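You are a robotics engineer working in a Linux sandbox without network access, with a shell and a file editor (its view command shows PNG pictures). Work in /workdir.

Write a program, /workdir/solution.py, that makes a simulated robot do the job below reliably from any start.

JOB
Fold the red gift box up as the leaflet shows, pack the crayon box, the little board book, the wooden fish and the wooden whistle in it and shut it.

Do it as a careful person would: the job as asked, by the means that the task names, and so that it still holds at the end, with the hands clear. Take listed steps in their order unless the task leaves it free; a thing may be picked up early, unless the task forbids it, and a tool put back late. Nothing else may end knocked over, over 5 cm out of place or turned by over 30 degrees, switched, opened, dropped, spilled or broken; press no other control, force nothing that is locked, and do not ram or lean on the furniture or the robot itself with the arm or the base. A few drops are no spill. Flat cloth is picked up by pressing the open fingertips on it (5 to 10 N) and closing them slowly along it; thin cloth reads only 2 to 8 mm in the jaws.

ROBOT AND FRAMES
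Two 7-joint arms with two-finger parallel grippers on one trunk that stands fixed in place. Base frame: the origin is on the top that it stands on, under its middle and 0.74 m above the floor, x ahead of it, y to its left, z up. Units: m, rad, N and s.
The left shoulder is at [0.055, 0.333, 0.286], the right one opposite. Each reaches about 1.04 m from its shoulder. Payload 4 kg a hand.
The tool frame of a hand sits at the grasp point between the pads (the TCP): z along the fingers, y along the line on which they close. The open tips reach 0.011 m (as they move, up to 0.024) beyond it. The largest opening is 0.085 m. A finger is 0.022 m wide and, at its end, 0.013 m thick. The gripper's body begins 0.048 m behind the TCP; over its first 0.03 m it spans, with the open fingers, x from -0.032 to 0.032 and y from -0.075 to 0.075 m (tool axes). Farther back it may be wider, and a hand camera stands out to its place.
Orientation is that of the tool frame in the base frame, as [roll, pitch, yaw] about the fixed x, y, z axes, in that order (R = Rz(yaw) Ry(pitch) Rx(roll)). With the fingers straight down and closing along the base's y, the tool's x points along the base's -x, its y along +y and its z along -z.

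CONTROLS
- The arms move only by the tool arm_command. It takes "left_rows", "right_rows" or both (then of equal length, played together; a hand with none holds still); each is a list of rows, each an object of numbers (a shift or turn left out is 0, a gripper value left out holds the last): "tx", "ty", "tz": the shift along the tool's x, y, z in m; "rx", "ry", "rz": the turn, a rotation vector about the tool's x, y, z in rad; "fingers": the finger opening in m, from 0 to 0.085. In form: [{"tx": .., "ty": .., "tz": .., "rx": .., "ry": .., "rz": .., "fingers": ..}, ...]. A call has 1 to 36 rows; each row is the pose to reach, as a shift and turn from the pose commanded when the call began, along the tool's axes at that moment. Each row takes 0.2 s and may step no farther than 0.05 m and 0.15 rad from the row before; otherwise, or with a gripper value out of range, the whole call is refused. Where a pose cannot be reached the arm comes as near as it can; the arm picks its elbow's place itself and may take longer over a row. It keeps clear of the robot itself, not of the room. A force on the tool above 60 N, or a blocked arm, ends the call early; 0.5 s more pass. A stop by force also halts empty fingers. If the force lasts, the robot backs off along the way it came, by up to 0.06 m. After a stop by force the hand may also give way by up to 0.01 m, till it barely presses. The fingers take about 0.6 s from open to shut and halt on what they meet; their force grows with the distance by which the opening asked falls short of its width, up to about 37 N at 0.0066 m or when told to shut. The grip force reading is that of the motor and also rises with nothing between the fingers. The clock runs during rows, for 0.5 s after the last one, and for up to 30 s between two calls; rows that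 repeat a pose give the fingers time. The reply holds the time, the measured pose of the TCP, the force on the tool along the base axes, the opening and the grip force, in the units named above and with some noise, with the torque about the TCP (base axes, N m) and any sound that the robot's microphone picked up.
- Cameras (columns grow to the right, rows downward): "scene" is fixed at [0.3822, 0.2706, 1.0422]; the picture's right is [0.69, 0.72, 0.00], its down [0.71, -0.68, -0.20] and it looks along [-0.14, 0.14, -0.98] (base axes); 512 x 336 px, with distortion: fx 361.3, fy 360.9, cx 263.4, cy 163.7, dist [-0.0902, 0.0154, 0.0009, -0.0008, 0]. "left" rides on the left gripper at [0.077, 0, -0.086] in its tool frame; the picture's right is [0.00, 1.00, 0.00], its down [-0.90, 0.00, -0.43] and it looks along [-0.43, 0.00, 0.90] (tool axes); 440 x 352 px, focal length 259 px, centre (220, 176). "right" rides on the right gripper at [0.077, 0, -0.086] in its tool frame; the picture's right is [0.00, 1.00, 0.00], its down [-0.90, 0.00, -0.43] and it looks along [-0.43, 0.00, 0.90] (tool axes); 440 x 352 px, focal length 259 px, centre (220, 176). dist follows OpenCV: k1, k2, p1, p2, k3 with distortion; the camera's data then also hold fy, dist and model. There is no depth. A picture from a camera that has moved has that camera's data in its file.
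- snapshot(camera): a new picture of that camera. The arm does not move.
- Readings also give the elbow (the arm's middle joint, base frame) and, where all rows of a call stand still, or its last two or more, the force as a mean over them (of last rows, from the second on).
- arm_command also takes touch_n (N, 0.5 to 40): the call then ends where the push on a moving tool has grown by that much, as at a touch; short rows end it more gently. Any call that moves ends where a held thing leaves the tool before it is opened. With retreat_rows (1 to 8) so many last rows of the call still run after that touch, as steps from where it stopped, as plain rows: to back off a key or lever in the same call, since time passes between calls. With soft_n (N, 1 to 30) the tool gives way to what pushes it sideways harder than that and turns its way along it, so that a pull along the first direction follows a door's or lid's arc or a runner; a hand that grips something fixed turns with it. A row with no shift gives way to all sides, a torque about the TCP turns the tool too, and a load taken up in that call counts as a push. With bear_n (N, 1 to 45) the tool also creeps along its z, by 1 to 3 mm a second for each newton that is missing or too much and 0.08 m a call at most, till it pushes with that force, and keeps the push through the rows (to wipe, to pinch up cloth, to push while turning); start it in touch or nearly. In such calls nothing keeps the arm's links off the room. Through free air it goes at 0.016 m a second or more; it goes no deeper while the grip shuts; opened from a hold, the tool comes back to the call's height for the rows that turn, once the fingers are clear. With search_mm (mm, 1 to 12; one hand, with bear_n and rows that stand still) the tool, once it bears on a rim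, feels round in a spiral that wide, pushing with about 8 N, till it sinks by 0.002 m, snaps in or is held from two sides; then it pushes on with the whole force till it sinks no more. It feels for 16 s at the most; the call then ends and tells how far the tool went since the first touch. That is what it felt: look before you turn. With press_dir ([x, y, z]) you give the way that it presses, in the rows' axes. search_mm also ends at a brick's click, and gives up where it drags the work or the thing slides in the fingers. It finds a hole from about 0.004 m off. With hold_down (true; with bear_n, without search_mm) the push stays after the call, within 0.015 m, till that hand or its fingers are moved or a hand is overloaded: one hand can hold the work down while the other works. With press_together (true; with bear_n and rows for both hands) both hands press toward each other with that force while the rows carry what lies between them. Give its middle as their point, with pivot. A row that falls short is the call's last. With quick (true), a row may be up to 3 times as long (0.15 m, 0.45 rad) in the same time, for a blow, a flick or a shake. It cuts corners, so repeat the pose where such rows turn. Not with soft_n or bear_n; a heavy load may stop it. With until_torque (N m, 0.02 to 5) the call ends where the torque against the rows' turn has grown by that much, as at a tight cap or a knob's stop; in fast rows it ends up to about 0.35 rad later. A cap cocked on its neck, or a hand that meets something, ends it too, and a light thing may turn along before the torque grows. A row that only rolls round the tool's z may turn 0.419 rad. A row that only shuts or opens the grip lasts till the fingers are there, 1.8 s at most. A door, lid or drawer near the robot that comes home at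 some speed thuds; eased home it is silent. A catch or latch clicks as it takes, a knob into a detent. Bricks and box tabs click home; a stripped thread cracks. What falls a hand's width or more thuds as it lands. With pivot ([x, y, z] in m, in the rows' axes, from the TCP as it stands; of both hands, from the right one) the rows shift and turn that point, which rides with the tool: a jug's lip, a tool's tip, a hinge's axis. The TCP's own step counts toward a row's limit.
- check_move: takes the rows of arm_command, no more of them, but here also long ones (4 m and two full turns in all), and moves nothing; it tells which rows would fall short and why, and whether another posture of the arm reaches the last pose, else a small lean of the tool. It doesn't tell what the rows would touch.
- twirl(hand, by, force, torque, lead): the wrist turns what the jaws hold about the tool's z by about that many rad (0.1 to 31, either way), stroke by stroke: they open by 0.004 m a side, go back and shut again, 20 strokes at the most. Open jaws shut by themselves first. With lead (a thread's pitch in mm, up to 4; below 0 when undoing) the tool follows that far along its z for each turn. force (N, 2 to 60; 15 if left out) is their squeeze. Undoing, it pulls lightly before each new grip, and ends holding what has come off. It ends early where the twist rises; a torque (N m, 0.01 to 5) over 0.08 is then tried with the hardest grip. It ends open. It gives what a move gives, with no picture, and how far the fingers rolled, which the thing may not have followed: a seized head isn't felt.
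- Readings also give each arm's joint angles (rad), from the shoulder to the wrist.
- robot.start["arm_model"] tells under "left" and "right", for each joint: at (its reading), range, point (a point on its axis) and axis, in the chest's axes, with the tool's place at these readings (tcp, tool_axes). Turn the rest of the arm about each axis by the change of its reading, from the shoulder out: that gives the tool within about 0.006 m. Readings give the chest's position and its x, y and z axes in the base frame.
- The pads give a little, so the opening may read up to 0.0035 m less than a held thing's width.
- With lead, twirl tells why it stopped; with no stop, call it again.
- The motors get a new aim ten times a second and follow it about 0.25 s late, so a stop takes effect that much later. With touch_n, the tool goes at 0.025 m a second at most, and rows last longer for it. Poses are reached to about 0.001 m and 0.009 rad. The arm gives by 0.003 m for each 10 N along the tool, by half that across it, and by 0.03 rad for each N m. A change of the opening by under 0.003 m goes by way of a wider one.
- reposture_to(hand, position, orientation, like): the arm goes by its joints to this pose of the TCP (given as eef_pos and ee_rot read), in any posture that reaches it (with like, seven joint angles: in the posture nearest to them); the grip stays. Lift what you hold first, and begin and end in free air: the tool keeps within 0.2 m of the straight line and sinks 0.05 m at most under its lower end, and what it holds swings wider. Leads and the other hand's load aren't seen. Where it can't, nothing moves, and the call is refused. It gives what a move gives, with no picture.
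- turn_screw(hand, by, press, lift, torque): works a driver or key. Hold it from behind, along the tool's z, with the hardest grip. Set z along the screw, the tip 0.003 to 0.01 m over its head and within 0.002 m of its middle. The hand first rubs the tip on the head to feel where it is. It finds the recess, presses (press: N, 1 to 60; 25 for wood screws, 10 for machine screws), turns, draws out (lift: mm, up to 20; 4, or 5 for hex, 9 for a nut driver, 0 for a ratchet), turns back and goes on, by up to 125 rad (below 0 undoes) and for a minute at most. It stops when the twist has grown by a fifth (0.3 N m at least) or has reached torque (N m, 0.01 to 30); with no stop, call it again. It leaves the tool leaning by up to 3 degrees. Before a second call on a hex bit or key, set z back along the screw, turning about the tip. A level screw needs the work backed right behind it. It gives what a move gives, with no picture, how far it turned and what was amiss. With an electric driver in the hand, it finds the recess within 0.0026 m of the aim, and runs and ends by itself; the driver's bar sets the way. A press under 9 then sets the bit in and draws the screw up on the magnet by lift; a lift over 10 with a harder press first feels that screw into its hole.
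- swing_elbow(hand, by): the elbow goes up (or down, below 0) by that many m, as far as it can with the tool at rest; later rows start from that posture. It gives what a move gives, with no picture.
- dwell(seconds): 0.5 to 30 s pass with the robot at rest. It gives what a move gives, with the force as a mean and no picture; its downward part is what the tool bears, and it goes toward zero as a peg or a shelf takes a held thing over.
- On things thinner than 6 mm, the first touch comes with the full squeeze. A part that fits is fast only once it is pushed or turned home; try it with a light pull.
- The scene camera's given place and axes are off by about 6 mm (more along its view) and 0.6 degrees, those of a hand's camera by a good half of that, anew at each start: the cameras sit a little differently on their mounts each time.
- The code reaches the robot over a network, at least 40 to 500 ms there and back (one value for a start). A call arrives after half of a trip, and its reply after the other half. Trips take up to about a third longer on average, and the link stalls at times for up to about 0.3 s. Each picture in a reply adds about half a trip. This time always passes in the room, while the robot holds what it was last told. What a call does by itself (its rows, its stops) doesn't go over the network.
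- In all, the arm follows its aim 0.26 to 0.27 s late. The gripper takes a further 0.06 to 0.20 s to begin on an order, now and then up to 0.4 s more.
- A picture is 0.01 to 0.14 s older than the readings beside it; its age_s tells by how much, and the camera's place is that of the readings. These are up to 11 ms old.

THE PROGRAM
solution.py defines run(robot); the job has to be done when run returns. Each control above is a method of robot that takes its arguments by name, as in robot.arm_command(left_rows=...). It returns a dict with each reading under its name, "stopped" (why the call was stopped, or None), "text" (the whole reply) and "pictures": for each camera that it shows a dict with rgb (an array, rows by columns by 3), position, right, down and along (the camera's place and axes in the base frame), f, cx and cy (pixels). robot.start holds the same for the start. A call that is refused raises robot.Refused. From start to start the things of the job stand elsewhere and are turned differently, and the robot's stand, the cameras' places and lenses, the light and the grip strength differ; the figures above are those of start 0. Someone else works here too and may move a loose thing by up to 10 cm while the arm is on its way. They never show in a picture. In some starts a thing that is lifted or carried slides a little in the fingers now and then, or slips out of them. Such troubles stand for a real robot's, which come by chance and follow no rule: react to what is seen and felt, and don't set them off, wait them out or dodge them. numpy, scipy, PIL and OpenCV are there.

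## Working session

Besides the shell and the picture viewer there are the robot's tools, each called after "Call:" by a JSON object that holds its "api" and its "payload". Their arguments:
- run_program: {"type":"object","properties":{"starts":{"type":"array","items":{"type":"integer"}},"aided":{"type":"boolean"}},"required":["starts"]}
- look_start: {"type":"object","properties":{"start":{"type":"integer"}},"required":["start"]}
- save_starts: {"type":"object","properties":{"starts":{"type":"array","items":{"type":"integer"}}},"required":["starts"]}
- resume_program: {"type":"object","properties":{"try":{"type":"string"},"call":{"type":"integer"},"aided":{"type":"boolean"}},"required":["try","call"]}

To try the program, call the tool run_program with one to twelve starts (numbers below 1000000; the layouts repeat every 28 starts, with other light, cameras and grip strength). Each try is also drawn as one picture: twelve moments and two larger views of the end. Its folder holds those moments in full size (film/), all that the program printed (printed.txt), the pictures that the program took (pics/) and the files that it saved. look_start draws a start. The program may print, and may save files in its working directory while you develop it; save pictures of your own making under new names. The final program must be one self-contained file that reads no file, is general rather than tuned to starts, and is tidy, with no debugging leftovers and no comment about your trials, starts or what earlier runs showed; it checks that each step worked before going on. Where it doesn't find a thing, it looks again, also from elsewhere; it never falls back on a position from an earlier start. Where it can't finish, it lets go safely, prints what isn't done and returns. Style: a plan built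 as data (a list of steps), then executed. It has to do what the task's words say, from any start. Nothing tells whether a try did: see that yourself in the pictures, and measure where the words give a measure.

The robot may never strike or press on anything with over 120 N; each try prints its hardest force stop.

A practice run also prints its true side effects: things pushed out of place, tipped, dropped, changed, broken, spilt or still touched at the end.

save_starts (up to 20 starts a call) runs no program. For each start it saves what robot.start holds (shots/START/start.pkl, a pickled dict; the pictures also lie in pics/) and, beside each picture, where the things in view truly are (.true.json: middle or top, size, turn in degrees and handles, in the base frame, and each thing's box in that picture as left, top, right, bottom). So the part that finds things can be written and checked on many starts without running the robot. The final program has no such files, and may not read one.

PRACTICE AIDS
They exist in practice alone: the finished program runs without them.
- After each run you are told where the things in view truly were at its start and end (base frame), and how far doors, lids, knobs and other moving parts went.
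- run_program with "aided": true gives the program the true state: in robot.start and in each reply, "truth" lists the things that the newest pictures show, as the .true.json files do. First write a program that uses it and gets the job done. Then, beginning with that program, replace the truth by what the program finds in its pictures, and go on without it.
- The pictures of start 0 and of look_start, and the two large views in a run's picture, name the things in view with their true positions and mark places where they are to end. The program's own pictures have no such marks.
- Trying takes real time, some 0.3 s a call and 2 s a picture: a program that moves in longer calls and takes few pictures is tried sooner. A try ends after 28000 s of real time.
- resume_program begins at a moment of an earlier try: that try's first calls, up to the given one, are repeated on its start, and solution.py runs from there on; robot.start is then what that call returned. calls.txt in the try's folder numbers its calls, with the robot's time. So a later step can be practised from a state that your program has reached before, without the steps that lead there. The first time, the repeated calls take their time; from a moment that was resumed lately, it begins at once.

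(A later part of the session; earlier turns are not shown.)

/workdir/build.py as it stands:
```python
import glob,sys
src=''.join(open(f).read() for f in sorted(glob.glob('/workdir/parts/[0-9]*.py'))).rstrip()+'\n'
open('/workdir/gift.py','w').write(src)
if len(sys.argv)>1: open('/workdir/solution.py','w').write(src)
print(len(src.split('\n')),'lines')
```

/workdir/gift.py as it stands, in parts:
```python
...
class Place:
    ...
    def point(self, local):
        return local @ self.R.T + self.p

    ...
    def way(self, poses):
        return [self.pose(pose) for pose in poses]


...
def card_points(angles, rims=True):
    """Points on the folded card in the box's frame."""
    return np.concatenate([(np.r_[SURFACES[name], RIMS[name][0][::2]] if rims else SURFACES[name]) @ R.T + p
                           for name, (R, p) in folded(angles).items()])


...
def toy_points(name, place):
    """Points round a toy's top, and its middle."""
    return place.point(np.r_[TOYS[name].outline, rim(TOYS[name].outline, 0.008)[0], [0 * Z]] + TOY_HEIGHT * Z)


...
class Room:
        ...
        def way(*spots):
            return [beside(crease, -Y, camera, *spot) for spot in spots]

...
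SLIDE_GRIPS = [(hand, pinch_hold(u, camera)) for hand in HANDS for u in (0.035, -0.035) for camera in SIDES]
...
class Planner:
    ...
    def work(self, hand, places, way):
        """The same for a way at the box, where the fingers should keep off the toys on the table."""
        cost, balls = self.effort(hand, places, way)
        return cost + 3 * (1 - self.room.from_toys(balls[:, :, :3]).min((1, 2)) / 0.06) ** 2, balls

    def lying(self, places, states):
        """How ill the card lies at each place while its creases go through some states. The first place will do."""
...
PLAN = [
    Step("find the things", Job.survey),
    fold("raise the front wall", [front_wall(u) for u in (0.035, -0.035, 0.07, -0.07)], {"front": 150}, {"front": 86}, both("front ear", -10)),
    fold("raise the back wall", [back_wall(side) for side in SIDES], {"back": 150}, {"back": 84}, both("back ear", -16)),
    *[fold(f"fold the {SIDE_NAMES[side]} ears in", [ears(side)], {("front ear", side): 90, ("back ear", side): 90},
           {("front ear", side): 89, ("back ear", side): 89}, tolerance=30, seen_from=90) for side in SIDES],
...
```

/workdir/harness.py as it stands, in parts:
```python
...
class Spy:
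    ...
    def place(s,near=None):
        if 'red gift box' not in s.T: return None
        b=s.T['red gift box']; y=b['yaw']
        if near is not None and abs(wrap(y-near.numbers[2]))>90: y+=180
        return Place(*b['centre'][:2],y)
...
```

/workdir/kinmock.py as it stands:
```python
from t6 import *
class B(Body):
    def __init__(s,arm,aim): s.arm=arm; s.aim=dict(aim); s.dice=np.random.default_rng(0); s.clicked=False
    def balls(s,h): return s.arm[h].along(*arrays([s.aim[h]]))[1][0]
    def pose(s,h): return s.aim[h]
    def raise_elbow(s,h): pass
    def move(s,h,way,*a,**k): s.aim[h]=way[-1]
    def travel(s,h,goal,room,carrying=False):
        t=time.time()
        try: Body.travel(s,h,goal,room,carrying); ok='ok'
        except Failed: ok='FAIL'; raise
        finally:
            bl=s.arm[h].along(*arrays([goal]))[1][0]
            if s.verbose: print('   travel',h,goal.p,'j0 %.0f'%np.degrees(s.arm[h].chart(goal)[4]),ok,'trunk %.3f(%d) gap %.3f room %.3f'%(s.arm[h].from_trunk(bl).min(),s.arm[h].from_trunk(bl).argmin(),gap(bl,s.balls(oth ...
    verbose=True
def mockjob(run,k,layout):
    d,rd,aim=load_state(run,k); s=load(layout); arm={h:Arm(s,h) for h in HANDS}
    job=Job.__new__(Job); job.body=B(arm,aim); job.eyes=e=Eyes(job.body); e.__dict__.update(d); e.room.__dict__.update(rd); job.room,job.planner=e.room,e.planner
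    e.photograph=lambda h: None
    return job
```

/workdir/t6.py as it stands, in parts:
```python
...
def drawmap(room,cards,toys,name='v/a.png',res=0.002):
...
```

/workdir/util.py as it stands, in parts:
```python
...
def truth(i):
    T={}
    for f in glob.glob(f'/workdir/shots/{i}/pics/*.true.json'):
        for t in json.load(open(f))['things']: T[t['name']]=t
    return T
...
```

```bash
cd /workdir && cat t6.py harness.py dev_all.py && ls runs | tail -30 && cat runs/079_start82/log.txt | tail -40
```

```text
from offline import *
import gzip,sys
def load_state(run,k):
    d,rd,aim,n,T=pickle.load(gzip.open(f'runs/{run}/state_{k}.pkl','rb')); return d,rd,aim
def drawmap(room,cards,toys,name='v/a.png',res=0.002):
    pts=grid((-0.45,-0.95),(0.85,0.75),res); im=np.full(pts.shape[:2]+(3,),255,np.uint8)
    im[room.inside(pts)<0]=(190,150,110); im[room.from_others(pts)<0.005]=(120,120,120)
    px=lambda p:(int((p[1]+0.95)/res),int((p[0]+0.45)/res))
    for p in room.posts: cv2.circle(im,px(p),int(.05/res),(0,0,0),-1)
    for c,col in zip(cards,[(255,0,0),(255,150,0),(200,0,200),(0,160,160)]*9):
        for p in c: cv2.circle(im,px(p),1,col,-1)
    for t in toys:
        for p in t: cv2.circle(im,px(p),2,(0,150,0),-1)
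    cv2.imwrite(name,im[::-1,::-1,::-1])
if __name__=='__main__':
    d,rd,aim=load_state('062_start6',1); s=load(6); arm={h:Arm(s,h) for h in HANDS}; room=Room(rd['posts']); room.__dict__.update(rd); pl=Planner(arm,room)
    A=d['angles']; P=d['place']; st=PLAN[2]; cards=[P.point(card_points(A))]
    room.put(cards[0],[])
    c,legs=pl.destination(P,A,states(A,st),lambda Q: pl.folding(Q,st.methods)); print(c,[(l[0],l[2][-1].numbers) for l in legs])
    cards+=[l[2][-1].point(card_points(A)) for l in legs]
    drawmap(room,cards,[toy_points(*t) for t in d['toys'].items()])
"""dev wrapper: logs to log.txt in the run folder, saves state_<step>.pkl for resuming"""
import sys,time,pickle,traceback,builtins
sys.path.insert(0,'/workdir')
import gift as G
from gift import *
np.set_printoptions(precision=4,suppress=True,linewidth=220)
NAMES={'crayon box':'crayon box','board book':'little board book','wooden fish':'wooden fish','wooden whistle':'wooden whistle'}
LOG=None; SPY=None
def log(*a):
    LOG.write(f'[{SPY.n}] '+' '.join(str(x) for x in a)+'\n'); LOG.flush()
def short(k): return ''.join(w[0] for w in k.split()) if isinstance(k,str) else ('r' if k[1]>0 else 'l')+''.join(w[0] for w in k[0].split())
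def angs(A,m=2.5): return ' '.join(f'{short(k)}={v:.0f}' for k,v in A.items() if abs(v)>=m)
class Spy:
    def __init__(s,robot,n=0):
        s.r=robot; s.start=robot.start; s.Refused=robot.Refused; s.n=n; s.T={}; s.note(robot.start); s.npic=0
    def note(s,r):
        for t in (r.get('truth') or []): s.T[t['name'].replace('red gift box ','')]=t
    def __getattr__(s,name):
        def f(**k):
            r=getattr(s.r,name)(**k); s.n+=1; s.note(r)
            if name=='snapshot': s.npic+=1
            if name in ('arm_command','dwell') and JOB and JOB[0].eyes.place is not None: trace(s,r,k)
            if r.get('stopped') and 'touch_n' not in k: log('   STOP',r['stopped'][:110])
            for l in r['text'].split('\n'):
                if 'short' in l: log('   SHORT',l[:220])
                if 'heard' in l: log('   SOUND',l[:100])
            return r
        return f
    def place(s,near=None):
        if 'red gift box' not in s.T: return None
        b=s.T['red gift box']; y=b['yaw']
        if near is not None and abs(wrap(y-near.numbers[2]))>90: y+=180
        return Place(*b['centre'][:2],y)
    def now(s): return ' '.join(''.join(w[0] for w in n.split())+'=%d'%round(t['now']) for n,t in s.T.items() if 'now' in t and abs(t['now'])>2.5)
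    def err(s,P):
        T=s.place(P)
        return '' if T is None else 'err(u,v,yaw) %.1f %.1f %.1f'%(*(1000*T.local(P.p)[:2]),wrap(P.numbers[2]-T.numbers[2]))
JOB=[];TR=None;LASTT={}
def trace(s,r,k):
    P=JOB[0].eyes.place; h='left' if 'left_rows' in k else 'right' if 'right_rows' in k else LASTT.get('h','left'); LASTT['h']=h
    R=Rotation.from_euler('xyz',r[h+'_ee_rot']).as_matrix(); o=max(r[h+'_opening'],0); tip=P.local(vec(*r[h+'_eef_pos'])+R[:,2]*reach(min(o,.085)))
    ch=[]
    for w in [''.join(x[0] for x in n.split())+'=%d'%round(t['now']) for n,t in s.T.items() if 'now' in t]:
        a,v=w.split('=')
        if abs(LASTT.get(a,0)-int(v))>1: ch.append(w); LASTT[a]=int(v)
    F=lambda h: ' '.join('%d'%round(x) for x in vec(*r[h+'_contact_force'])@P.R)
    TR.write('[%d] %s %s o%.1f F(%s) Fo(%s) %s %s%s\n'%(s.n,h[0],' '.join('%.0f'%(1000*x) for x in tip),1000*o,F(h),F(other(h)),' '.join(ch),s.err(P)[12:],' STOP' if r.get('stopped') else '')); TR.flush()
def after(cls,name,say):
    f=getattr(cls,name)
    def g(self,*a,**k):
        t=time.process_time()
        try: r=f(self,*a,**k)
        except Failed:
            if name=='check_box': log('  FAILED check_box',say(self,None,*a))
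            raise
        m=say(self,r,*a)
        if m is not None: log(' ',name,m,'(%.0fs)'%(time.process_time()-t) if time.process_time()-t>5 else '')
        return r
    setattr(cls,name,g)
def toyerr(name,P):
    t=SPY.T.get(NAMES[name])
    if P is None: return f'{name} none'
    return f'{name} {P.numbers}'+('' if t is None else ' err %.1f %.1f yaw %.0f'%(*(1000*P.local(vec(*t['centre']))[:2]),wrap(2*(P.numbers[2]-t['yaw']))/2))
LASTA={}
def diff(now):
    out=[]
    for w in now.split():
        k,v=w.split('=')
        if abs(LASTA.get(k,0)-int(v))>2: out.append(w); LASTA[k]=int(v)
    return ' '.join(out)
TN={'front':'front wall','back':'back wall','lid':'lid','tuck':'tuck flap','front ear':'front ear','back ear':'back ear','wing':'lid wing','outer':'outer wall','top':'wall top','inner':'inner wall'}
def TRUE(k):
    n=TN[k] if isinstance(k,str) else ('right ' if k[1]>0 else 'left ')+TN[k[0]]
    return SPY.T.get(n,{}).get('now',0)
def hook():
    G.print=lambda *a: (log('PRINT',*a),builtins.print(*a))
    after(Eyes,'look',lambda e,r,*a: f'{np.round(e.place.numbers,3)} {SPY.err(e.place)} | {angs({k:v for k,v in r.items() if abs(v-TRUE(k))>6},0)} | T {diff(SPY.now())}')
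    after(Eyes,'survey',lambda e,r: f'{e.place.numbers} {SPY.err(e.place)} sides {[(round(float(np.degrees(np.arctan2(o[1],o[0])))),round(float(d),3)) for o,d in e.room.sides]}')
    after(Eyes,'spot_toy',lambda e,r,p,name,*a: toyerr(name,r)+' scores %s'%np.round(SCORES[-2:],2))
    after(Eyes,'check_box',lambda e,r,h: f'q={FITS[-1][2]:.2f} d={np.round(1000*e.place.local(FITS[-1][0].p)[:2],1)} {wrap(FITS[-1][0].numbers[2]-e.place.numbers[2]):.1f} {SPY.err(e.place)}')
    def dev(b,h): return norm(b.arm[h].posture(*b.pose(h)[:2])[1]-b.last[h+'_elbow'])
    cl=Body.call
    def call(b,name,**k):
        d0={h:dev(b,h) for h in HANDS}; r=cl(b,name,**k)
        for h in HANDS:
            if abs(dev(b,h)-d0[h])>0.03 and ELBOW: log('     elbow',name[:5],h[0],'%.2f->%.2f'%(d0[h],dev(b,h)),'J3 %.2f J6 %.2f J7 %.2f'%tuple(b.last[h+'_joint angles'][i] for i in (2,5,6)))
        return r
    Body.call=call
    tv=Body.travel
    def travel(b,h,goal,*a,**k):
        try: return tv(b,h,goal,*a,**k)
        except Failed as e: log('   TRAVELFAIL',h,np.round(goal.p,3),'j0 %.0f'%np.degrees(b.arm[h].chart(goal)[4]),'from',np.round(b.pose(h).p,3),'other',np.round(b.pose(other(h)).p,3),e); raise
    Body.travel=travel
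    after(Body,'wait',lambda b,r,s: f'{s} '+diff(SPY.now()) if s>2 else None)
    after(Planner,'destination',lambda p,r,*a: '%.2f '%r[0]+' ; '.join(f'{h} {len(pl)} -> {pl[-1].numbers}' for h,_,pl in r[1] or []))
    after(Planner,'setting_aside',lambda p,r,n,*a: f'{n} {r[0]:.2f} {r[1].hand} {r[1].way[1].p}')
    ss=G.slot_shifts
    def slot_shifts(*a):
        r=ss(*a); log('  slot_shifts',[np.round(1000*x).tolist() for x in r]); return r
    G.slot_shifts=slot_shifts
    after(Job,'put_down',lambda j,r,*a: None if r else 'MET SOMETHING')
    after(Planner,'drawing',lambda p,r,*a: f'{r[0]:.2f} {r[1]} lean {np.degrees(np.arccos(-r[2][1].R[2,2])):.0f} by {r[3]}')
    after(Eyes,'toy_in_box',lambda e,r,n: f'{n} {e.packed[n].numbers if r else None} score {SCORES[-1]:.2f} true '+(str(SPY.place(e.place).local(vec(*SPY.T[NAMES[n]]["centre"]))) if NAMES[n] in SPY.T else ''))
    after(Job,'holds',lambda j,r,h,n: f'{r} {j.body.opening(h):.4f}')
    after(Job,'nip',lambda j,r,h: f'{h} {j.body.opening(h):.4f}')
    def chosen(j,r,states,rate):
        here=j.eyes.place.numbers[None]
        return f'{here[0]} {r[0]} cost {rate(here)[0][0]:.2f} lying {j.planner.lying(here,states)[0]:.2f}'
    after(Job,'bring_box',chosen)
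    st,mm,fc=G.search_toy,G.mismatch,G.fit_card
    def search_toy(*a,**k):
        r=st(*a,**k); SCORES.append(r[1]); return r
    def mismatch(*a):
        r=mm(*a); MIS.append(int(r)); return r
    def fit(p,pl,A,*a,**k):
        r=fc(p,pl,A,*a,**k); FITS.append(r)
        if len(p)>1: log('      fit q=%.2f mis=%d'%(r[2],mm(p,*r[:2])),angs({k:v for k,v in r[1].items() if abs(v-A.get(k,0))>4}))
        return r
    G.search_toy,G.mismatch,G.fit_card=search_toy,mismatch,fit
ELBOW=False;FITS=[];SCORES=[];MIS=[]
KEEP=('packed','lens','place','angles','toys','overview','ours')
def save(job,name):
    e=job.eyes; d={k:getattr(e,k) for k in KEEP}; ov=d.pop('overview'); import os,gzip
    if not os.path.exists('overview.gz'): pickle.dump(ov[-2:],gzip.open('overview.gz','wb',1))
    pickle.dump((d,e.room.__dict__,job.body.aim,SPY.n,SPY.T),gzip.open(name,'wb',1))
def restore(job,path):
    import gzip,os; d,room,aim,n,T=pickle.load(gzip.open(path,'rb')); d['overview']=pickle.load(gzip.open(os.path.dirname(path)+'/overview.gz','rb')); job.eyes.__dict__.update(d); job.room.__dict__.update(room); job.body.aim={h:opened(job.body.pose(h),aim[h].opening) for h in HANDS}; SPY.n=n; SPY.T={**T,**SPY.T}
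def begin(robot,state=None):
    global LOG,SPY,TR
    TR=open('trace.txt','w')
    LOG=open('log.txt','w'); SPY=Spy(robot); hook()
    if state and 'arm_model' not in robot.start:
        SPY.start=dict(pickle.load(open('/workdir/shots/0/start.pkl','rb')),**robot.start)
    job=Job(SPY); JOB.append(job)
    if state: restore(job,'/workdir/runs/'+state)
    return job,SPY
def steps(job,first=0,last=99):
    for k,step in list(enumerate(G.PLAN))[first:last+1]:
        t=time.process_time(); log('STEP',k,step.name)
        try: ok=G.carry_out(job,step)
        except Exception: log(traceback.format_exc()); raise
        log('END',k,ok,'cpu %.0f'%(time.process_time()-t),'pics',SPY.npic,'t %.0f'%job.body.last['time_s'])
        if not ok: print('FAILED at',k,step.name); return False
        save(job,f'state_{k}.pkl')
    return True
def verbose(job,names=None):
    b=job.body; f=b.play
    def play(hand,poses,**o):
        r=f(hand,poses,**o); P=job.eyes.place; p=b.pose(hand); tip=P.local(p.p+p.R[:,2]*reach(p.opening))
        now=' '.join(w for w in SPY.now().split() if names is None or w.split('=')[0] in names)
        t=SPY.T.get('red gift box')
        log('    ',hand[0],'tip',np.round(1000*tip,1),'o %.1f'%(1000*b.opening(hand)),'F',np.round(b.force(hand)@P.R,0),'Fo',np.round(b.force(other(hand))@P.R,0),now,SPY.err(P),t and t['tilt']); return r
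    b.play=play
def verbose_in(job,step_idx,names):
    """log the moves of the working hand during one step's perform"""
    f=job.perform
    def perform(*a):
        old=job.body.play; verbose(job,names)
        try: return f(*a)
        finally: job.body.play=old
    job.perform=perform
def fine(job):
    """one call per waypoint"""
    b=job.body; m=b.move
    def move(hand,way,step=0.045,carrying=False):
        if len(way)<14 and step<0.02:
            for p in way: m(hand,[p],step,carrying)
        else: m(hand,way,step,carrying)
    b.move=move
import sys; sys.path.insert(0,'/workdir')
from harness import *
def run(robot):
    job,spy=begin(robot)
    steps(job,0)
065_start74
066_start65
066_start66
066_start67
066_start71
066_start73
066_start75
066_start81
066_start87
067_start62
067_start73
067_start78
067_start81
067_start87
068_start81
070_start73
071_start73
072_start73
073_start73
074_start73
075_start73
076_start73
077_start73
078_start73
079_start49
079_start51
079_start81
079_start82
079_start90
080_start49
[73]   check_box q=1.00 d=[ 0.8 -1. ] 0.0 err(u,v,yaw) -1.1 -0.1 0.4 
[85]   wait 25 rfe=-20 fw=143 lfe=-20 
[89]    STOP stopped in row 3 (left hand): the held thing left the tool; the commanded pose is now the measured one
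[95]       fit q=0.96 mis=3892 lfe=3
[95]       fit q=0.95 mis=3855 f=85
[95]       fit q=0.97 mis=4504 f=-77 lfe=8
[95]   look [ 0.171  0.227 32.259] err(u,v,yaw) -0.7 -0.4 0.3 | lfe=3 | T rfe=-8 fw=85 lfe=-8 
[95] END 1 True cpu 13 pics 21 t 273
[95] STEP 2 raise the back wall
[95]   destination 100.00  (6s)
[95]   destination 100.00  
[95] PRINT Could not raise the back wall: no place for the box suits the arms
[99]       fit q=0.65 mis=23208 b=79 rbe=9 lbe=3
[99]       fit q=0.66 mis=22897 rbe=-6 lbe=-50
[99]       fit q=0.68 mis=15110 b=30 rbe=-12 lbe=-13
[99]       fit q=0.12 mis=35022 b=46
[99]       fit q=0.98 mis=4511 
[99]   look [ 0.17   0.227 32.225] err(u,v,yaw) -1.1 -0.3 0.2 |  | T  (6s)
[99]   destination 100.00  (5s)
[99]   destination 100.00  
[99] PRINT Could not raise the back wall: no place for the box suits the arms
[106]       fit q=0.66 mis=22025 b=77 lbe=-6
[106]       fit q=0.63 mis=22948 rbe=-10 lbe=-50
[106]       fit q=0.68 mis=15090 b=29 lbe=-14
[106]       fit q=0.12 mis=36060 b=48
[106]       fit q=0.96 mis=4466 
[106]   look [ 0.17   0.227 32.223] err(u,v,yaw) -1.0 -0.2 0.2 |  | T  (6s)
[106]   destination 100.00  (6s)
[106]   destination 100.00  
[106] PRINT Could not raise the back wall: no place for the box suits the arms
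[114]       fit q=0.65 mis=23198 b=78 rbe=11
[114]       fit q=0.65 mis=22891 rbe=-8 lbe=-49
[114]       fit q=0.68 mis=14912 b=29 lbe=-15
[114]       fit q=0.12 mis=35189 b=48
[114]       fit q=0.97 mis=4253 
[114]   look [ 0.17   0.227 32.208] err(u,v,yaw) -1.0 -0.4 0.2 |  | T  (5s)
[114]   destination 100.00  (7s)
[114]   destination 100.00  
[114] PRINT Could not raise the back wall: no place for the box suits the arms
[115] END 2 False cpu 57 pics 27 t 385
```

```bash
cd /workdir && cat parts/6_room.py parts/3_arm.py
```

```text
# ------------------------------------------------------------------------------------------------ the room
TABLE_DEPTH = 0.70  # from the table's free side to the side along the wall
TALL = 0.28  # whatever else stands on the table is taken to be this high
CELL = 0.01


class Room:
    """The table, the wall behind it, what else stands on it, and the things of the job."""

    def __init__(self, posts):
        self.posts, self.points = posts, grid((-0.6, -1.3), (1.1, 1.3), CELL)
        self.sides, self.things, self.toys, self.toy_middles = [], None, None, []
        self.apart = np.zeros(self.points.shape[:2])

    def outline_table(self, pictures):
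        """The table's sides as (outward normal, distance): those where the floor shows, and the far one."""
        floor = share(pictures, self.points, [picture.floor for picture in pictures])[0] > 0.35
        plain = share(pictures, self.points, [picture.plain for picture in pictures])[0] > 0.5
        brink = floor & morph(plain & ~floor, cv2.MORPH_DILATE, 2) & morph(~floor, cv2.MORPH_DILATE, 1)
        slope = unit(np.stack(np.gradient(ndimage.gaussian_filter(1.0 * floor - plain, 2)), -1))[brink]

        def longest(angles, depth):
            best = 0, None, None
            for angle in angles:
                out = heading(angle)
                at = np.sort(self.points[brink][slope @ out[:2] > 0.8] @ out)
                at = at[(at > (self.posts @ out).max() + 0.02) & (at < (self.posts @ out).min() + depth)]
                votes = np.searchsorted(at, at + 1.5 * CELL) - np.arange(len(at))
                if len(at) and votes.max() > best[0]:
                    best = votes.max(), angle, at[np.argmax(votes)]
            return best

        votes, angle, distance = longest(np.arange(0, 360, 0.5), TABLE_DEPTH)
        if votes < 25:
            raise Failed("the table's edge was not seen")
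        self.sides = [(heading(angle + 180), TABLE_DEPTH - distance), (heading(angle), distance)]
        ends = [longest([angle + side], np.inf) for side in (90, -90)]
        self.sides += [(heading(angle), distance) for votes, angle, distance in ends if votes > 15]

    def widen(self, point):
        """The table was met at a point: move out any side that was taken to pass inside it."""
        self.sides = [(out, max(distance, point @ out + 0.01)) for out, distance in self.sides]

    def find_others(self, pictures, ours):
        """Mark where the table is not seen to be bare, except at the points of the job's own things."""
        plain, views = share(pictures, self.points, [picture.plain for picture in pictures])
        from_posts = norm(self.points[:, :, None] - self.posts).min(-1)
        bare = (plain > 0.5) | (from_posts < 0.075) | (views == 0) & (from_posts < 0.16) | (self.inside(self.points) < 0.025)
        bare |= cKDTree(ours[:, :2]).query(self.points[..., :2], distance_upper_bound=0.03)[0] < 0.025
        blobs, _ = ndimage.label(~bare, np.ones((3, 3)))
        others = morph(~bare & (np.bincount(blobs.ravel()) > 5)[blobs], cv2.MORPH_CLOSE, 4)
        self.apart = CELL * ndimage.distance_transform_edt(~others)

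    def put(self, card, toys):
        """Note where the points of the card and of the toys on the table now are."""
        self.things, self.toys = cKDTree(np.concatenate([card, *toys])), cKDTree(np.concatenate([[9 * Z], *toys]))
        self.toy_middles = [toy.mean(0) for toy in toys]

    def from_toys(self, points):
        """How far points are from the toys on the table, up to 0.06."""
        distance, near = np.full(points.shape[:-1], 0.06), np.zeros(points.shape[:-1], bool)
        for middle in self.toy_middles:
            near |= norm(points - middle) < 0.11
        distance[near] = np.minimum(self.toys.query(points[near], distance_upper_bound=0.06)[0], 0.06)
        return distance

    def inside(self, points):
        """How far points lie inside the table's outline."""
        return np.min([distance - points @ out for out, distance in self.sides], 0)

    def from_others(self, points):
        """How far points are from the wall and from whatever is no part of the job."""
        cells = (points[..., :2] - self.points[0, 0, :2]) / CELL
        level = ndimage.map_coordinates(self.apart, cells.reshape(-1, 2).T, order=1, mode="nearest").reshape(cells.shape[:-1])
        distance = np.hypot(level, np.maximum(points[..., 2] - TALL, 0))
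        return np.minimum(distance, self.sides[0][1] - points @ self.sides[0][0]) if self.sides else distance

    def clearance(self, balls):
        """How far each ball of an arm is from the table and all that is on it."""
        distance = np.minimum(self.from_others(balls), balls[..., 2])
        if self.things is not None:
            low = balls[..., 2] < self.things.maxes[2] + 0.1
            distance[low] = np.minimum(distance[low], self.things.query(balls[low], distance_upper_bound=0.1)[0])
        return distance - RADII


# ------------------------------------------------------------------------------------------------ the arms
UPPER_ARM, FOREARM, WRIST = 0.421, 0.3144, 0.3095
BASE_RADIUS = 0.06
HAND_BALLS = np.array([  # tool x, y, z and radius
    [0, 0, -0.005, 0.026], [0, 0.05, -0.02, 0.02], [0, -0.05, -0.02, 0.02], [0, 0.055, -0.055, 0.024],
    [0, -0.055, -0.055, 0.024], [0, 0.055, -0.085, 0.024], [0, -0.055, -0.085, 0.024], [0, 0, -0.075, 0.04],
    [0, 0, -0.12, 0.045], [0, 0, -0.17, 0.046], [0, 0, -0.22, 0.046], [0, 0, -0.27, 0.05], [0.077, 0, -0.1, 0.026],
    [0.06, 0.025, -0.165, 0.025], [0.06, -0.025, -0.165, 0.025], [-0.042, 0, -0.105, 0.026]])
FORE_BALLS, UPPER_BALLS = np.linspace(0, 1, 6), vec(0.85, 0.65, 0.45, 0.25)
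RADII = np.r_[HAND_BALLS[:, 3], np.full(len(FORE_BALLS) + len(UPPER_BALLS), 0.056)]
STRAY = 0.035 * np.r_[np.zeros(len(HAND_BALLS)), FORE_BALLS, UPPER_BALLS]  # how far the balls may be from where they are planned
OUTER = len(HAND_BALLS) + 3  # the balls of the hand, the wrist and half of the forearm


class Arm:
    """One arm with its elbow up: what it reaches and where its links then are."""

    def __init__(self, start, hand):
        model, chest = start["arm_model"][hand], np.array(start["chest axes"]).T
        foot, shoulder = (chest @ point + start["chest position"] for point in model["point"][:2])
        self.shoulder = vec(foot[0], foot[1], shoulder[2])
        self.limit = np.array(model["range"])[:, 1]
        self.senses = np.where(np.arange(7) % 2, 1.0, np.sign(model["axis"][0][2]))

    def posture(self, P, R):
        """Joint angles (rad), elbow and wrist for tool poses P (..., 3) and R (..., 3, 3)."""
        wrist = P - WRIST * R[..., 2]
        d, along = norm(wrist - self.shoulder), unit(wrist - self.shoulder)
        side = unit(np.cross(Z, along))
        c = np.clip((UPPER_ARM ** 2 + d ** 2 - FOREARM ** 2) / (2 * UPPER_ARM * d), -1, 1)[..., None]
        upper = c * along + np.sqrt(1 - c ** 2) * np.cross(along, side)
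        elbow = self.shoulder + UPPER_ARM * upper
        fore, ahead = unit(wrist - elbow), np.cross(side, Z)
        M = np.stack([np.cross(side, fore), side, fore], -2) @ R
        bend = (d ** 2 - UPPER_ARM ** 2 - FOREARM ** 2) / (2 * UPPER_ARM * FOREARM)
        joints = [np.arctan2(ahead[..., 1], ahead[..., 0]), np.arctan2((upper * ahead).sum(-1), upper[..., 2]), 0 * d,
                  np.arccos(np.clip(bend, -1, 1)), np.arctan2(M[..., 1, 2], M[..., 0, 2]),
                  np.arccos(np.clip(M[..., 2, 2], -1, 1)), np.arctan2(M[..., 2, 1], M[..., 2, 0])]
        return np.stack(joints, -1), elbow, wrist

    def balls(self, P, R, elbow):
        """The centres (..., n, 3) of the balls that cover the hand and the links."""
        wrist = P - WRIST * R[..., 2]
        links = [wrist + (elbow - wrist) * t for t in FORE_BALLS]
        links += [self.shoulder + (elbow - self.shoulder) * t for t in UPPER_BALLS]
        hand = P[..., None, :] + HAND_BALLS[:, :3] @ np.swapaxes(R, -1, -2)
        return np.concatenate([hand, np.stack(links, -2)], -2)

    def along(self, P, R):
        """At each pose of ways (..., n, 3): the slack (rad) to joint limits and singular postures, and the balls."""
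        joints, elbow, _ = self.posture(P, R)
        slack = np.minimum((self.limit - np.abs(joints)).min(-1), np.minimum(joints[..., 3] - 0.3, joints[..., 5] - 0.1))
        jump = np.abs(np.diff(joints, axis=-2, prepend=joints[..., :1, :])).max(-1)
        return np.where(jump > 3.2, -1.0, slack), self.balls(P, R, elbow)

    def from_trunk(self, balls):
        """How far each ball is from the pillar and from the bases of the arms."""
        def post(x, y, radius):
            return norm(balls[..., :2] - (x, y)) - RADII - radius
        own = post(*self.shoulder[:2], BASE_RADIUS)
        own[(np.arange(len(RADII)) >= OUTER) | (balls[..., 2] > 0.52)] = np.inf
        pillar = post(0, 0, np.interp(balls[..., 2], [0.15, 0.22], [0.05, 0.022]))
        return np.minimum.reduce([own, pillar, post(self.shoulder[0], -self.shoulder[1], BASE_RADIUS)])

    def chart(self, pose):
        """Six numbers in which straight lines suit the arm: the lean, the roll, and the wrist's place round the base."""
        joints, _, wrist = self.posture(pose.p, pose.R)
        local = matrix(-joints[0] * Z) @ pose.R
        lean = unit(np.cross(-Z, local[:, 2])) * np.arccos(np.clip(-local[2, 2], -1, 1))
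        camera = matrix(-lean) @ local[:, 0]
        roll = np.arctan2(camera[1], camera[0])
        roll += 2 * np.pi * np.round((joints[6] - roll) / (2 * np.pi))
        return vec(lean[0], lean[1], roll, norm((wrist - self.shoulder)[:2]), joints[0], pose.p[2])

    def charted(self, chart):
        """The tool poses for numbers (..., 6) of the chart."""
        swing = matrix(chart[..., 4:5] * Z)
        R = swing @ matrix(chart[..., :3] * vec(1, 1, 0)) @ matrix(chart[..., 2:3] * Z) @ tool(X)
        P = self.shoulder + chart[..., 3:4] * swing[..., 0] + WRIST * R[..., 2]
        P[..., 2] = chart[..., 5]
        return P, R


def gap(a, b, radii=RADII):
    """How far each ball (..., n, 3) of one arm is from the other arm's."""
    square = (a ** 2).sum(-1)[..., :, None] + (b ** 2).sum(-1)[..., None, :] - 2 * a @ np.swapaxes(b, -1, -2)
    return (np.sqrt(np.maximum(square, 0)) - radii).min(-1) - radii
```

```bash
cd /workdir && python build.py && cat > t13.py <<'EOF'
from kinmock import *
job=mockjob('079_start82',1,26); e=job.eyes; pl=job.planner; room=job.room
print(e.place.numbers,e.angles,e.toys.keys(),room.sides,room.posts)
A=e.angles; P=e.place; st=PLAN[2]
drawmap(room,[P.point(card_points(A))],[toy_points(*t) for t in e.toys.items()])
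here=P.numbers[None]
print('lying here',pl.lying(here,[A]))
for hand,hold in SLIDE_GRIPS: print(hand,hold.way[1].p,hold.way[1].R[:,0],pl.work(hand,here,hold.way)[0])
import itertools
nb=np.array([P.numbers]+[P.numbers+np.array(d)*(0.025,0.025,10) for d in itertools.product((-1,0,1),repeat=3)])
print(np.c_[nb,pl.lying(nb,[A])])
EOF
python t13.py
```

```text
1945 lines
[ 0.171  0.227 32.259] {'front': 86, ('front ear', 1): -10, ('front ear', -1): -10} dict_keys(['board book', 'wooden fish', 'wooden whistle']) [(array([ 1.   , -0.017,  0.   ]), np.float64(0.6370422291962787)), (array([-1.   ,  0.017,  0.   ]), np.float64(0.06295777080372118)), (array([-0.017, -1.   ,  0.   ]), np.float64(0.3813889219567229))] [[ 0.01  0.    0.  ]
 [ 0.06  0.33  0.  ]
 [ 0.06 -0.33  0.  ]]
lying here [0.051]
left [ 0.035 -0.059  0.058] [1. 0. 0.] [101.621]
left [ 0.035 -0.059  0.058] [-1.  0.  0.] [101.621]
left [-0.035 -0.059  0.058] [1. 0. 0.] [101.865]
left [-0.035 -0.059  0.058] [-1.  0.  0.] [101.865]
right [ 0.035 -0.059  0.058] [1. 0. 0.] [0.]
right [ 0.035 -0.059  0.058] [-1.  0.  0.] [0.]
right [-0.035 -0.059  0.058] [1. 0. 0.] [0.]
right [-0.035 -0.059  0.058] [-1.  0.  0.] [0.]
[[  0.171   0.227  32.259   0.051]
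 [  0.146   0.202  22.259   0.083]
 [  0.146   0.202  32.259   0.075]
 [  0.146   0.202  42.259   0.079]
 [  0.146   0.227  22.259   0.03 ]
 [  0.146   0.227  32.259   0.038]
 [  0.146   0.227  42.259   0.08 ]
 [  0.146   0.252  22.259   0.731]
 [  0.146   0.252  32.259   0.039]
 [  0.146   0.252  42.259   0.081]
 [  0.171   0.202  22.259 101.039]
 [  0.171   0.202  32.259   0.176]
 [  0.171   0.202  42.259   0.029]
 [  0.171   0.227  22.259   0.5  ]
 [  0.171   0.227  32.259   0.051]
 [  0.171   0.227  42.259   0.03 ]
 [  0.171   0.252  22.259   0.615]
 [  0.171   0.252  32.259   0.363]
 [  0.171   0.252  42.259   0.031]
 [  0.196   0.202  22.259 101.562]
 [  0.196   0.202  32.259 101.443]
 [  0.196   0.202  42.259   0.119]
 [  0.196   0.227  22.259 101.562]
 [  0.196   0.227  32.259   0.796]
 [  0.196   0.227  42.259   0.   ]
 [  0.196   0.252  22.259 101.457]
 [  0.196   0.252  32.259   0.93 ]
 [  0.196   0.252  42.259   0.04 ]]
```

View /workdir/v/a.png

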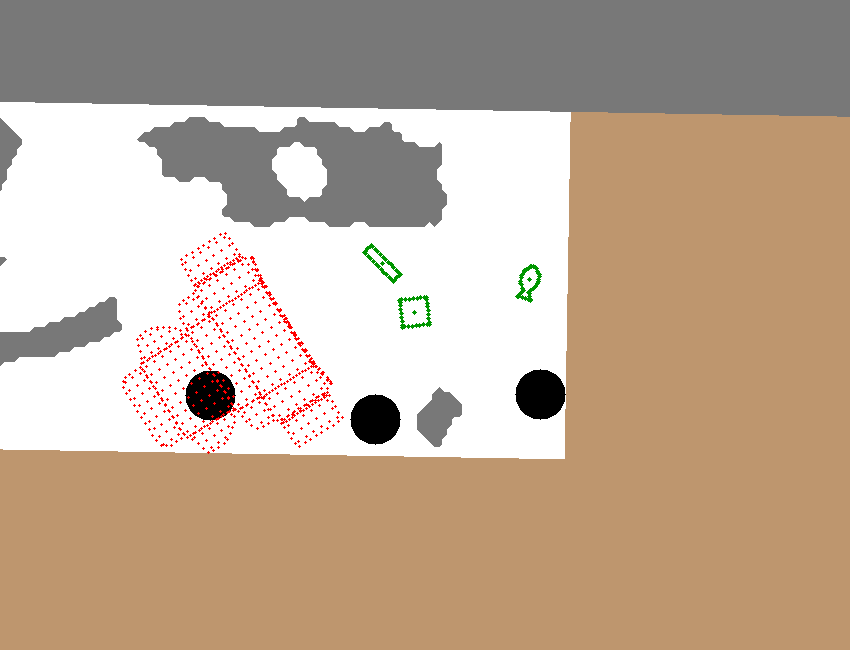

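```bash
cd /workdir && ls runs/079_start82 runs/079_start82/pics | head -60; cat mont.py; python - <<'EOF'
from util import *
T=truth(26)
for n,t in T.items():
    if not n.startswith('red gift box '): print(n,t.get('centre'),t.get('size'),t.get('yaw'))
EOF
cat parts/5_sight.py | head -75
```

```text
runs/079_start82:
calls.txt
film
film.png
log.txt
overview.gz
pics
printed.txt
solution.py
state_0.pkl
state_1.pkl
trace.txt

runs/079_start82/pics:
000_left.json
000_left.png
000_right.json
000_right.png
000_scene.json
000_scene.png
006_left.json
006_left.png
008_left.json
008_left.png
011_left.json
011_left.png
013_left.json
013_left.png
016_left.json
016_left.png
018_right.json
018_right.png
020_right.json
020_right.png
023_right.json
023_right.png
026_right.json
026_right.png
028_right.json
028_right.png
031_left.json
031_left.png
035_right.json
035_right.png
040_left.json
040_left.png
046_right.json
046_right.png
063_left.json
063_left.png
069_left.json
069_left.png
089_left.json
089_left.png
091_left.json
091_left.png
094_left.json
094_left.png
119_left.json
119_left.png
import sys,glob
from PIL import Image
f=sorted(glob.glob(f'/workdir/runs/{sys.argv[1]}/pics/*.png'),key=lambda n:int(n.split('/')[-1].split('_')[0]))
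a,b=int(sys.argv[2]),int(sys.argv[3]); f=f[a:b or None]
print([n.split('/')[-1] for n in f])
W=Image.new('RGB',(440*4,352*((len(f)+3)//4)))
for k,n in enumerate(f): W.paste(Image.open(n),(440*(k%4),352*(k//4)))
W.save('/workdir/v/a.png')
red gift box [0.162, 0.135, 0.002] [0.196, 0.118, 0.003] 28.0
crayon box [0.026, -0.121, 0.009] [0.078, 0.046, 0.017] 143.0
little board book [0.229, -0.079, 0.009] [0.054, 0.054, 0.017] 5.0
wooden fish [0.287, -0.307, 0.009] [0.066, 0.036, 0.017] -19.0
wooden whistle [0.323, -0.016, 0.009] [0.082, 0.02, 0.017] -135.0
gift box leaflet [0.492, 0.083, 0.133] [0.42, 0.193, 0.265] -90.0
# ------------------------------------------------------------------------------------------------ seeing
LENS_DOUBT = vec(0.004, 0.004, 0.005, 0.008, 0.008, 0.008, 0.02)  # a hand camera's shift, turn (rad) and scale


def disk(radius):
    return cv2.getStructuringElement(cv2.MORPH_ELLIPSE, (2 * radius + 1, 2 * radius + 1))


def morph(mask, operation, radius):
    return cv2.morphologyEx(mask.astype(np.uint8), operation, disk(radius)) > 0


class Picture:
    """A hand camera's picture, its pixels sorted by what they show."""

    def __init__(self, data, lens, robot_balls, robot_radii):
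        self.lens, self.position, self.f = lens, vec(*data["position"]), data["f"]
        self.axes, self.centre = np.array([data["right"], data["down"], data["along"]]).T, vec(data["cx"], data["cy"])
        rgb = cv2.GaussianBlur(np.float32(data["rgb"]), (0, 0), 0.7) + 4
        tint = rgb / rgb.mean(-1, keepdims=True)
        pale = (np.ptp(tint, axis=-1) < 0.3) & (rgb.mean(-1) > 70)
        if pale.mean() > 0.03:
            rgb /= np.median(tint[pale], 0).astype(np.float32)
        self.hue, self.saturation, value = np.moveaxis(cv2.cvtColor(rgb, cv2.COLOR_RGB2HSV), -1, 0)
        self.seen = ~self.robot_mask((value < 62) & (self.saturation < 0.35), robot_balls, robot_radii)
        self.floor = self.coloured((14, 45))
        self.plain = (self.saturation < 0.2) & (cv2.morphologyEx(np.log(value), cv2.MORPH_GRADIENT, disk(1)) < 0.13)
        self.red = (rgb[..., 0] - 2 * rgb[..., 1] + rgb[..., 2]) / rgb.sum(-1) > 0.17
        self.gay = morph(morph((self.saturation > 0.22) & ~self.red, cv2.MORPH_OPEN, 1), cv2.MORPH_CLOSE, 4)
        gaps, _ = ndimage.label(~self.red)
        self.card = self.red | (np.bincount(gaps.ravel()) < 500)[gaps]
        beyond = ndimage.distance_transform_edt(~self.card) - ndimage.distance_transform_edt(self.card)
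        self.beyond = cv2.GaussianBlur(beyond - 0.5 * np.sign(beyond), (0, 0), 0.8)

    def robot_mask(self, dark, balls, radii):
        dark[:int(self.centre[1])] = False
        mask = morph(morph(dark, cv2.MORPH_OPEN, 2), cv2.MORPH_DILATE, 9).astype(np.uint8)
        ring = np.array([heading(angle) for angle in range(0, 360, 30)])
        for ball, radius in zip(balls, radii):
            sight = unit(ball - self.position)
            if (ball - self.position) @ self.axes[:, 2] > 1.5 * radius:
                side = unit(np.cross(sight, self.axes[:, 1]))
                outline = self.pixels(ball + 1.15 * radius * ring @ np.array([side, np.cross(sight, side), sight]))
                cv2.fillConvexPoly(mask, np.int32(outline), 1)
        return mask > 0

    def coloured(self, hues):
        return (self.hue > hues[0]) & (self.hue < hues[1]) & (self.saturation > 0.27)

    def pixels(self, points):
        local = ((points - self.position) @ self.axes - self.lens[:3]) @ matrix(self.lens[3:6])
        return self.centre + self.f * (1 + self.lens[6]) * local[..., :2] / np.maximum(local[..., 2:], 1e-3)

    def at(self, image, pixels):
        """A mask's values at pixels, and False outside the picture."""
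        column, row = np.moveaxis(np.round(pixels).astype(int), -1, 0)
        inside = (column >= 2) & (column < image.shape[1] - 2) & (row >= 2) & (row < image.shape[0] - 2)
        return image[row * inside, column * inside] & inside

    def faces(self, place, angles):
        """Each panel's turn and shift in the base frame, for the one of its two faces that this picture shows."""
        faces = {}
        for name, (R, p) in folded(angles).items():
            R, p = place.R @ R, place.point(p)
            faces[name] = R, p + THICK * R[:, 2] * ((self.position - p) @ R[:, 2] > 0)
        return faces

    def silhouette(self, faces):
        mask = np.zeros(self.card.shape, np.uint8)
        for name, (R, p) in faces.items():
            cv2.fillPoly(mask, [np.int32(np.clip(self.pixels(CARD[name].outline @ R.T + p), -4000, 4000) * 16)], 1, shift=4)
        return mask > 0

    def contour(self, place, angles):
        """For each panel, the points of its rim that lie on the card's silhouette and in plain view."""
```

```bash
cd /workdir && python mont.py 079_start82 0 14; head -30 runs/079_start82/log.txt
```

```text
['000_scene.png', '000_left.png', '000_right.png', '006_left.png', '008_left.png', '011_left.png', '013_left.png', '016_left.png', '018_right.png', '020_right.png', '023_right.png', '026_right.png', '028_right.png', '031_left.png']
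[0] STEP 0 find the things
[23]       fit q=0.79 mis=44151 
[23]       fit q=1.00 mis=40673 
[23]   spot_toy crayon box none scores [0.4  0.34] 
[23]   spot_toy board book [ 0.2256 -0.0794  6.    ] err 3.4 0.1 yaw 1 scores [0.61 0.68] 
[23]   spot_toy wooden fish [  0.2906  -0.3094 -18.    ] err -4.2 1.2 yaw 1 scores [0.72 0.8 ] 
[23]   spot_toy wooden whistle [ 0.3236 -0.0144 45.    ] err -1.6 -0.7 yaw 0 scores [0.63 0.71] 
[36]       fit q=1.00 mis=51271 
[36]   survey [ 0.1603  0.1352 27.7113] err(u,v,yaw) -1.4 1.0 -0.3 sides [(-1, 0.637), (179, 0.063), (-91, 0.381)] (31s)
[36] END 0 True cpu 31 pics 14 t 89
[36] STEP 1 raise the front wall
[36]   destination 1.88 right 5 -> [ 0.1603  0.2352 27.7113] 
[53]       fit q=0.97 mis=4182 
[53]   look [ 0.121  0.21  28.788] err(u,v,yaw) -0.6 0.2 -0.2 |  | T  
[53]   destination 1.96 right 3 -> [ 0.1714  0.2349 28.7882] 
[71]       fit q=1.00 mis=4648 
[71]   look [ 0.171  0.227 32.363] err(u,v,yaw) -1.1 -0.1 0.4 |  | T  
[71]   bring_box [ 0.1711  0.2273 32.363 ] right cost 2.02 lying 0.05 (9s)
[73]   check_box q=1.00 d=[ 0.8 -1. ] 0.0 err(u,v,yaw) -1.1 -0.1 0.4 
[85]   wait 25 rfe=-20 fw=143 lfe=-20 
[89]    STOP stopped in row 3 (left hand): the held thing left the tool; the commanded pose is now the measured one
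[95]       fit q=0.96 mis=3892 lfe=3
[95]       fit q=0.95 mis=3855 f=85
[95]       fit q=0.97 mis=4504 f=-77 lfe=8
[95]   look [ 0.171  0.227 32.259] err(u,v,yaw) -0.7 -0.4 0.3 | lfe=3 | T rfe=-8 fw=85 lfe=-8 
[95] END 1 True cpu 13 pics 21 t 273
[95] STEP 2 raise the back wall
[95]   destination 100.00  (6s)
[95]   destination 100.00  
[95] PRINT Could not raise the back wall: no place for the box suits the arms
```

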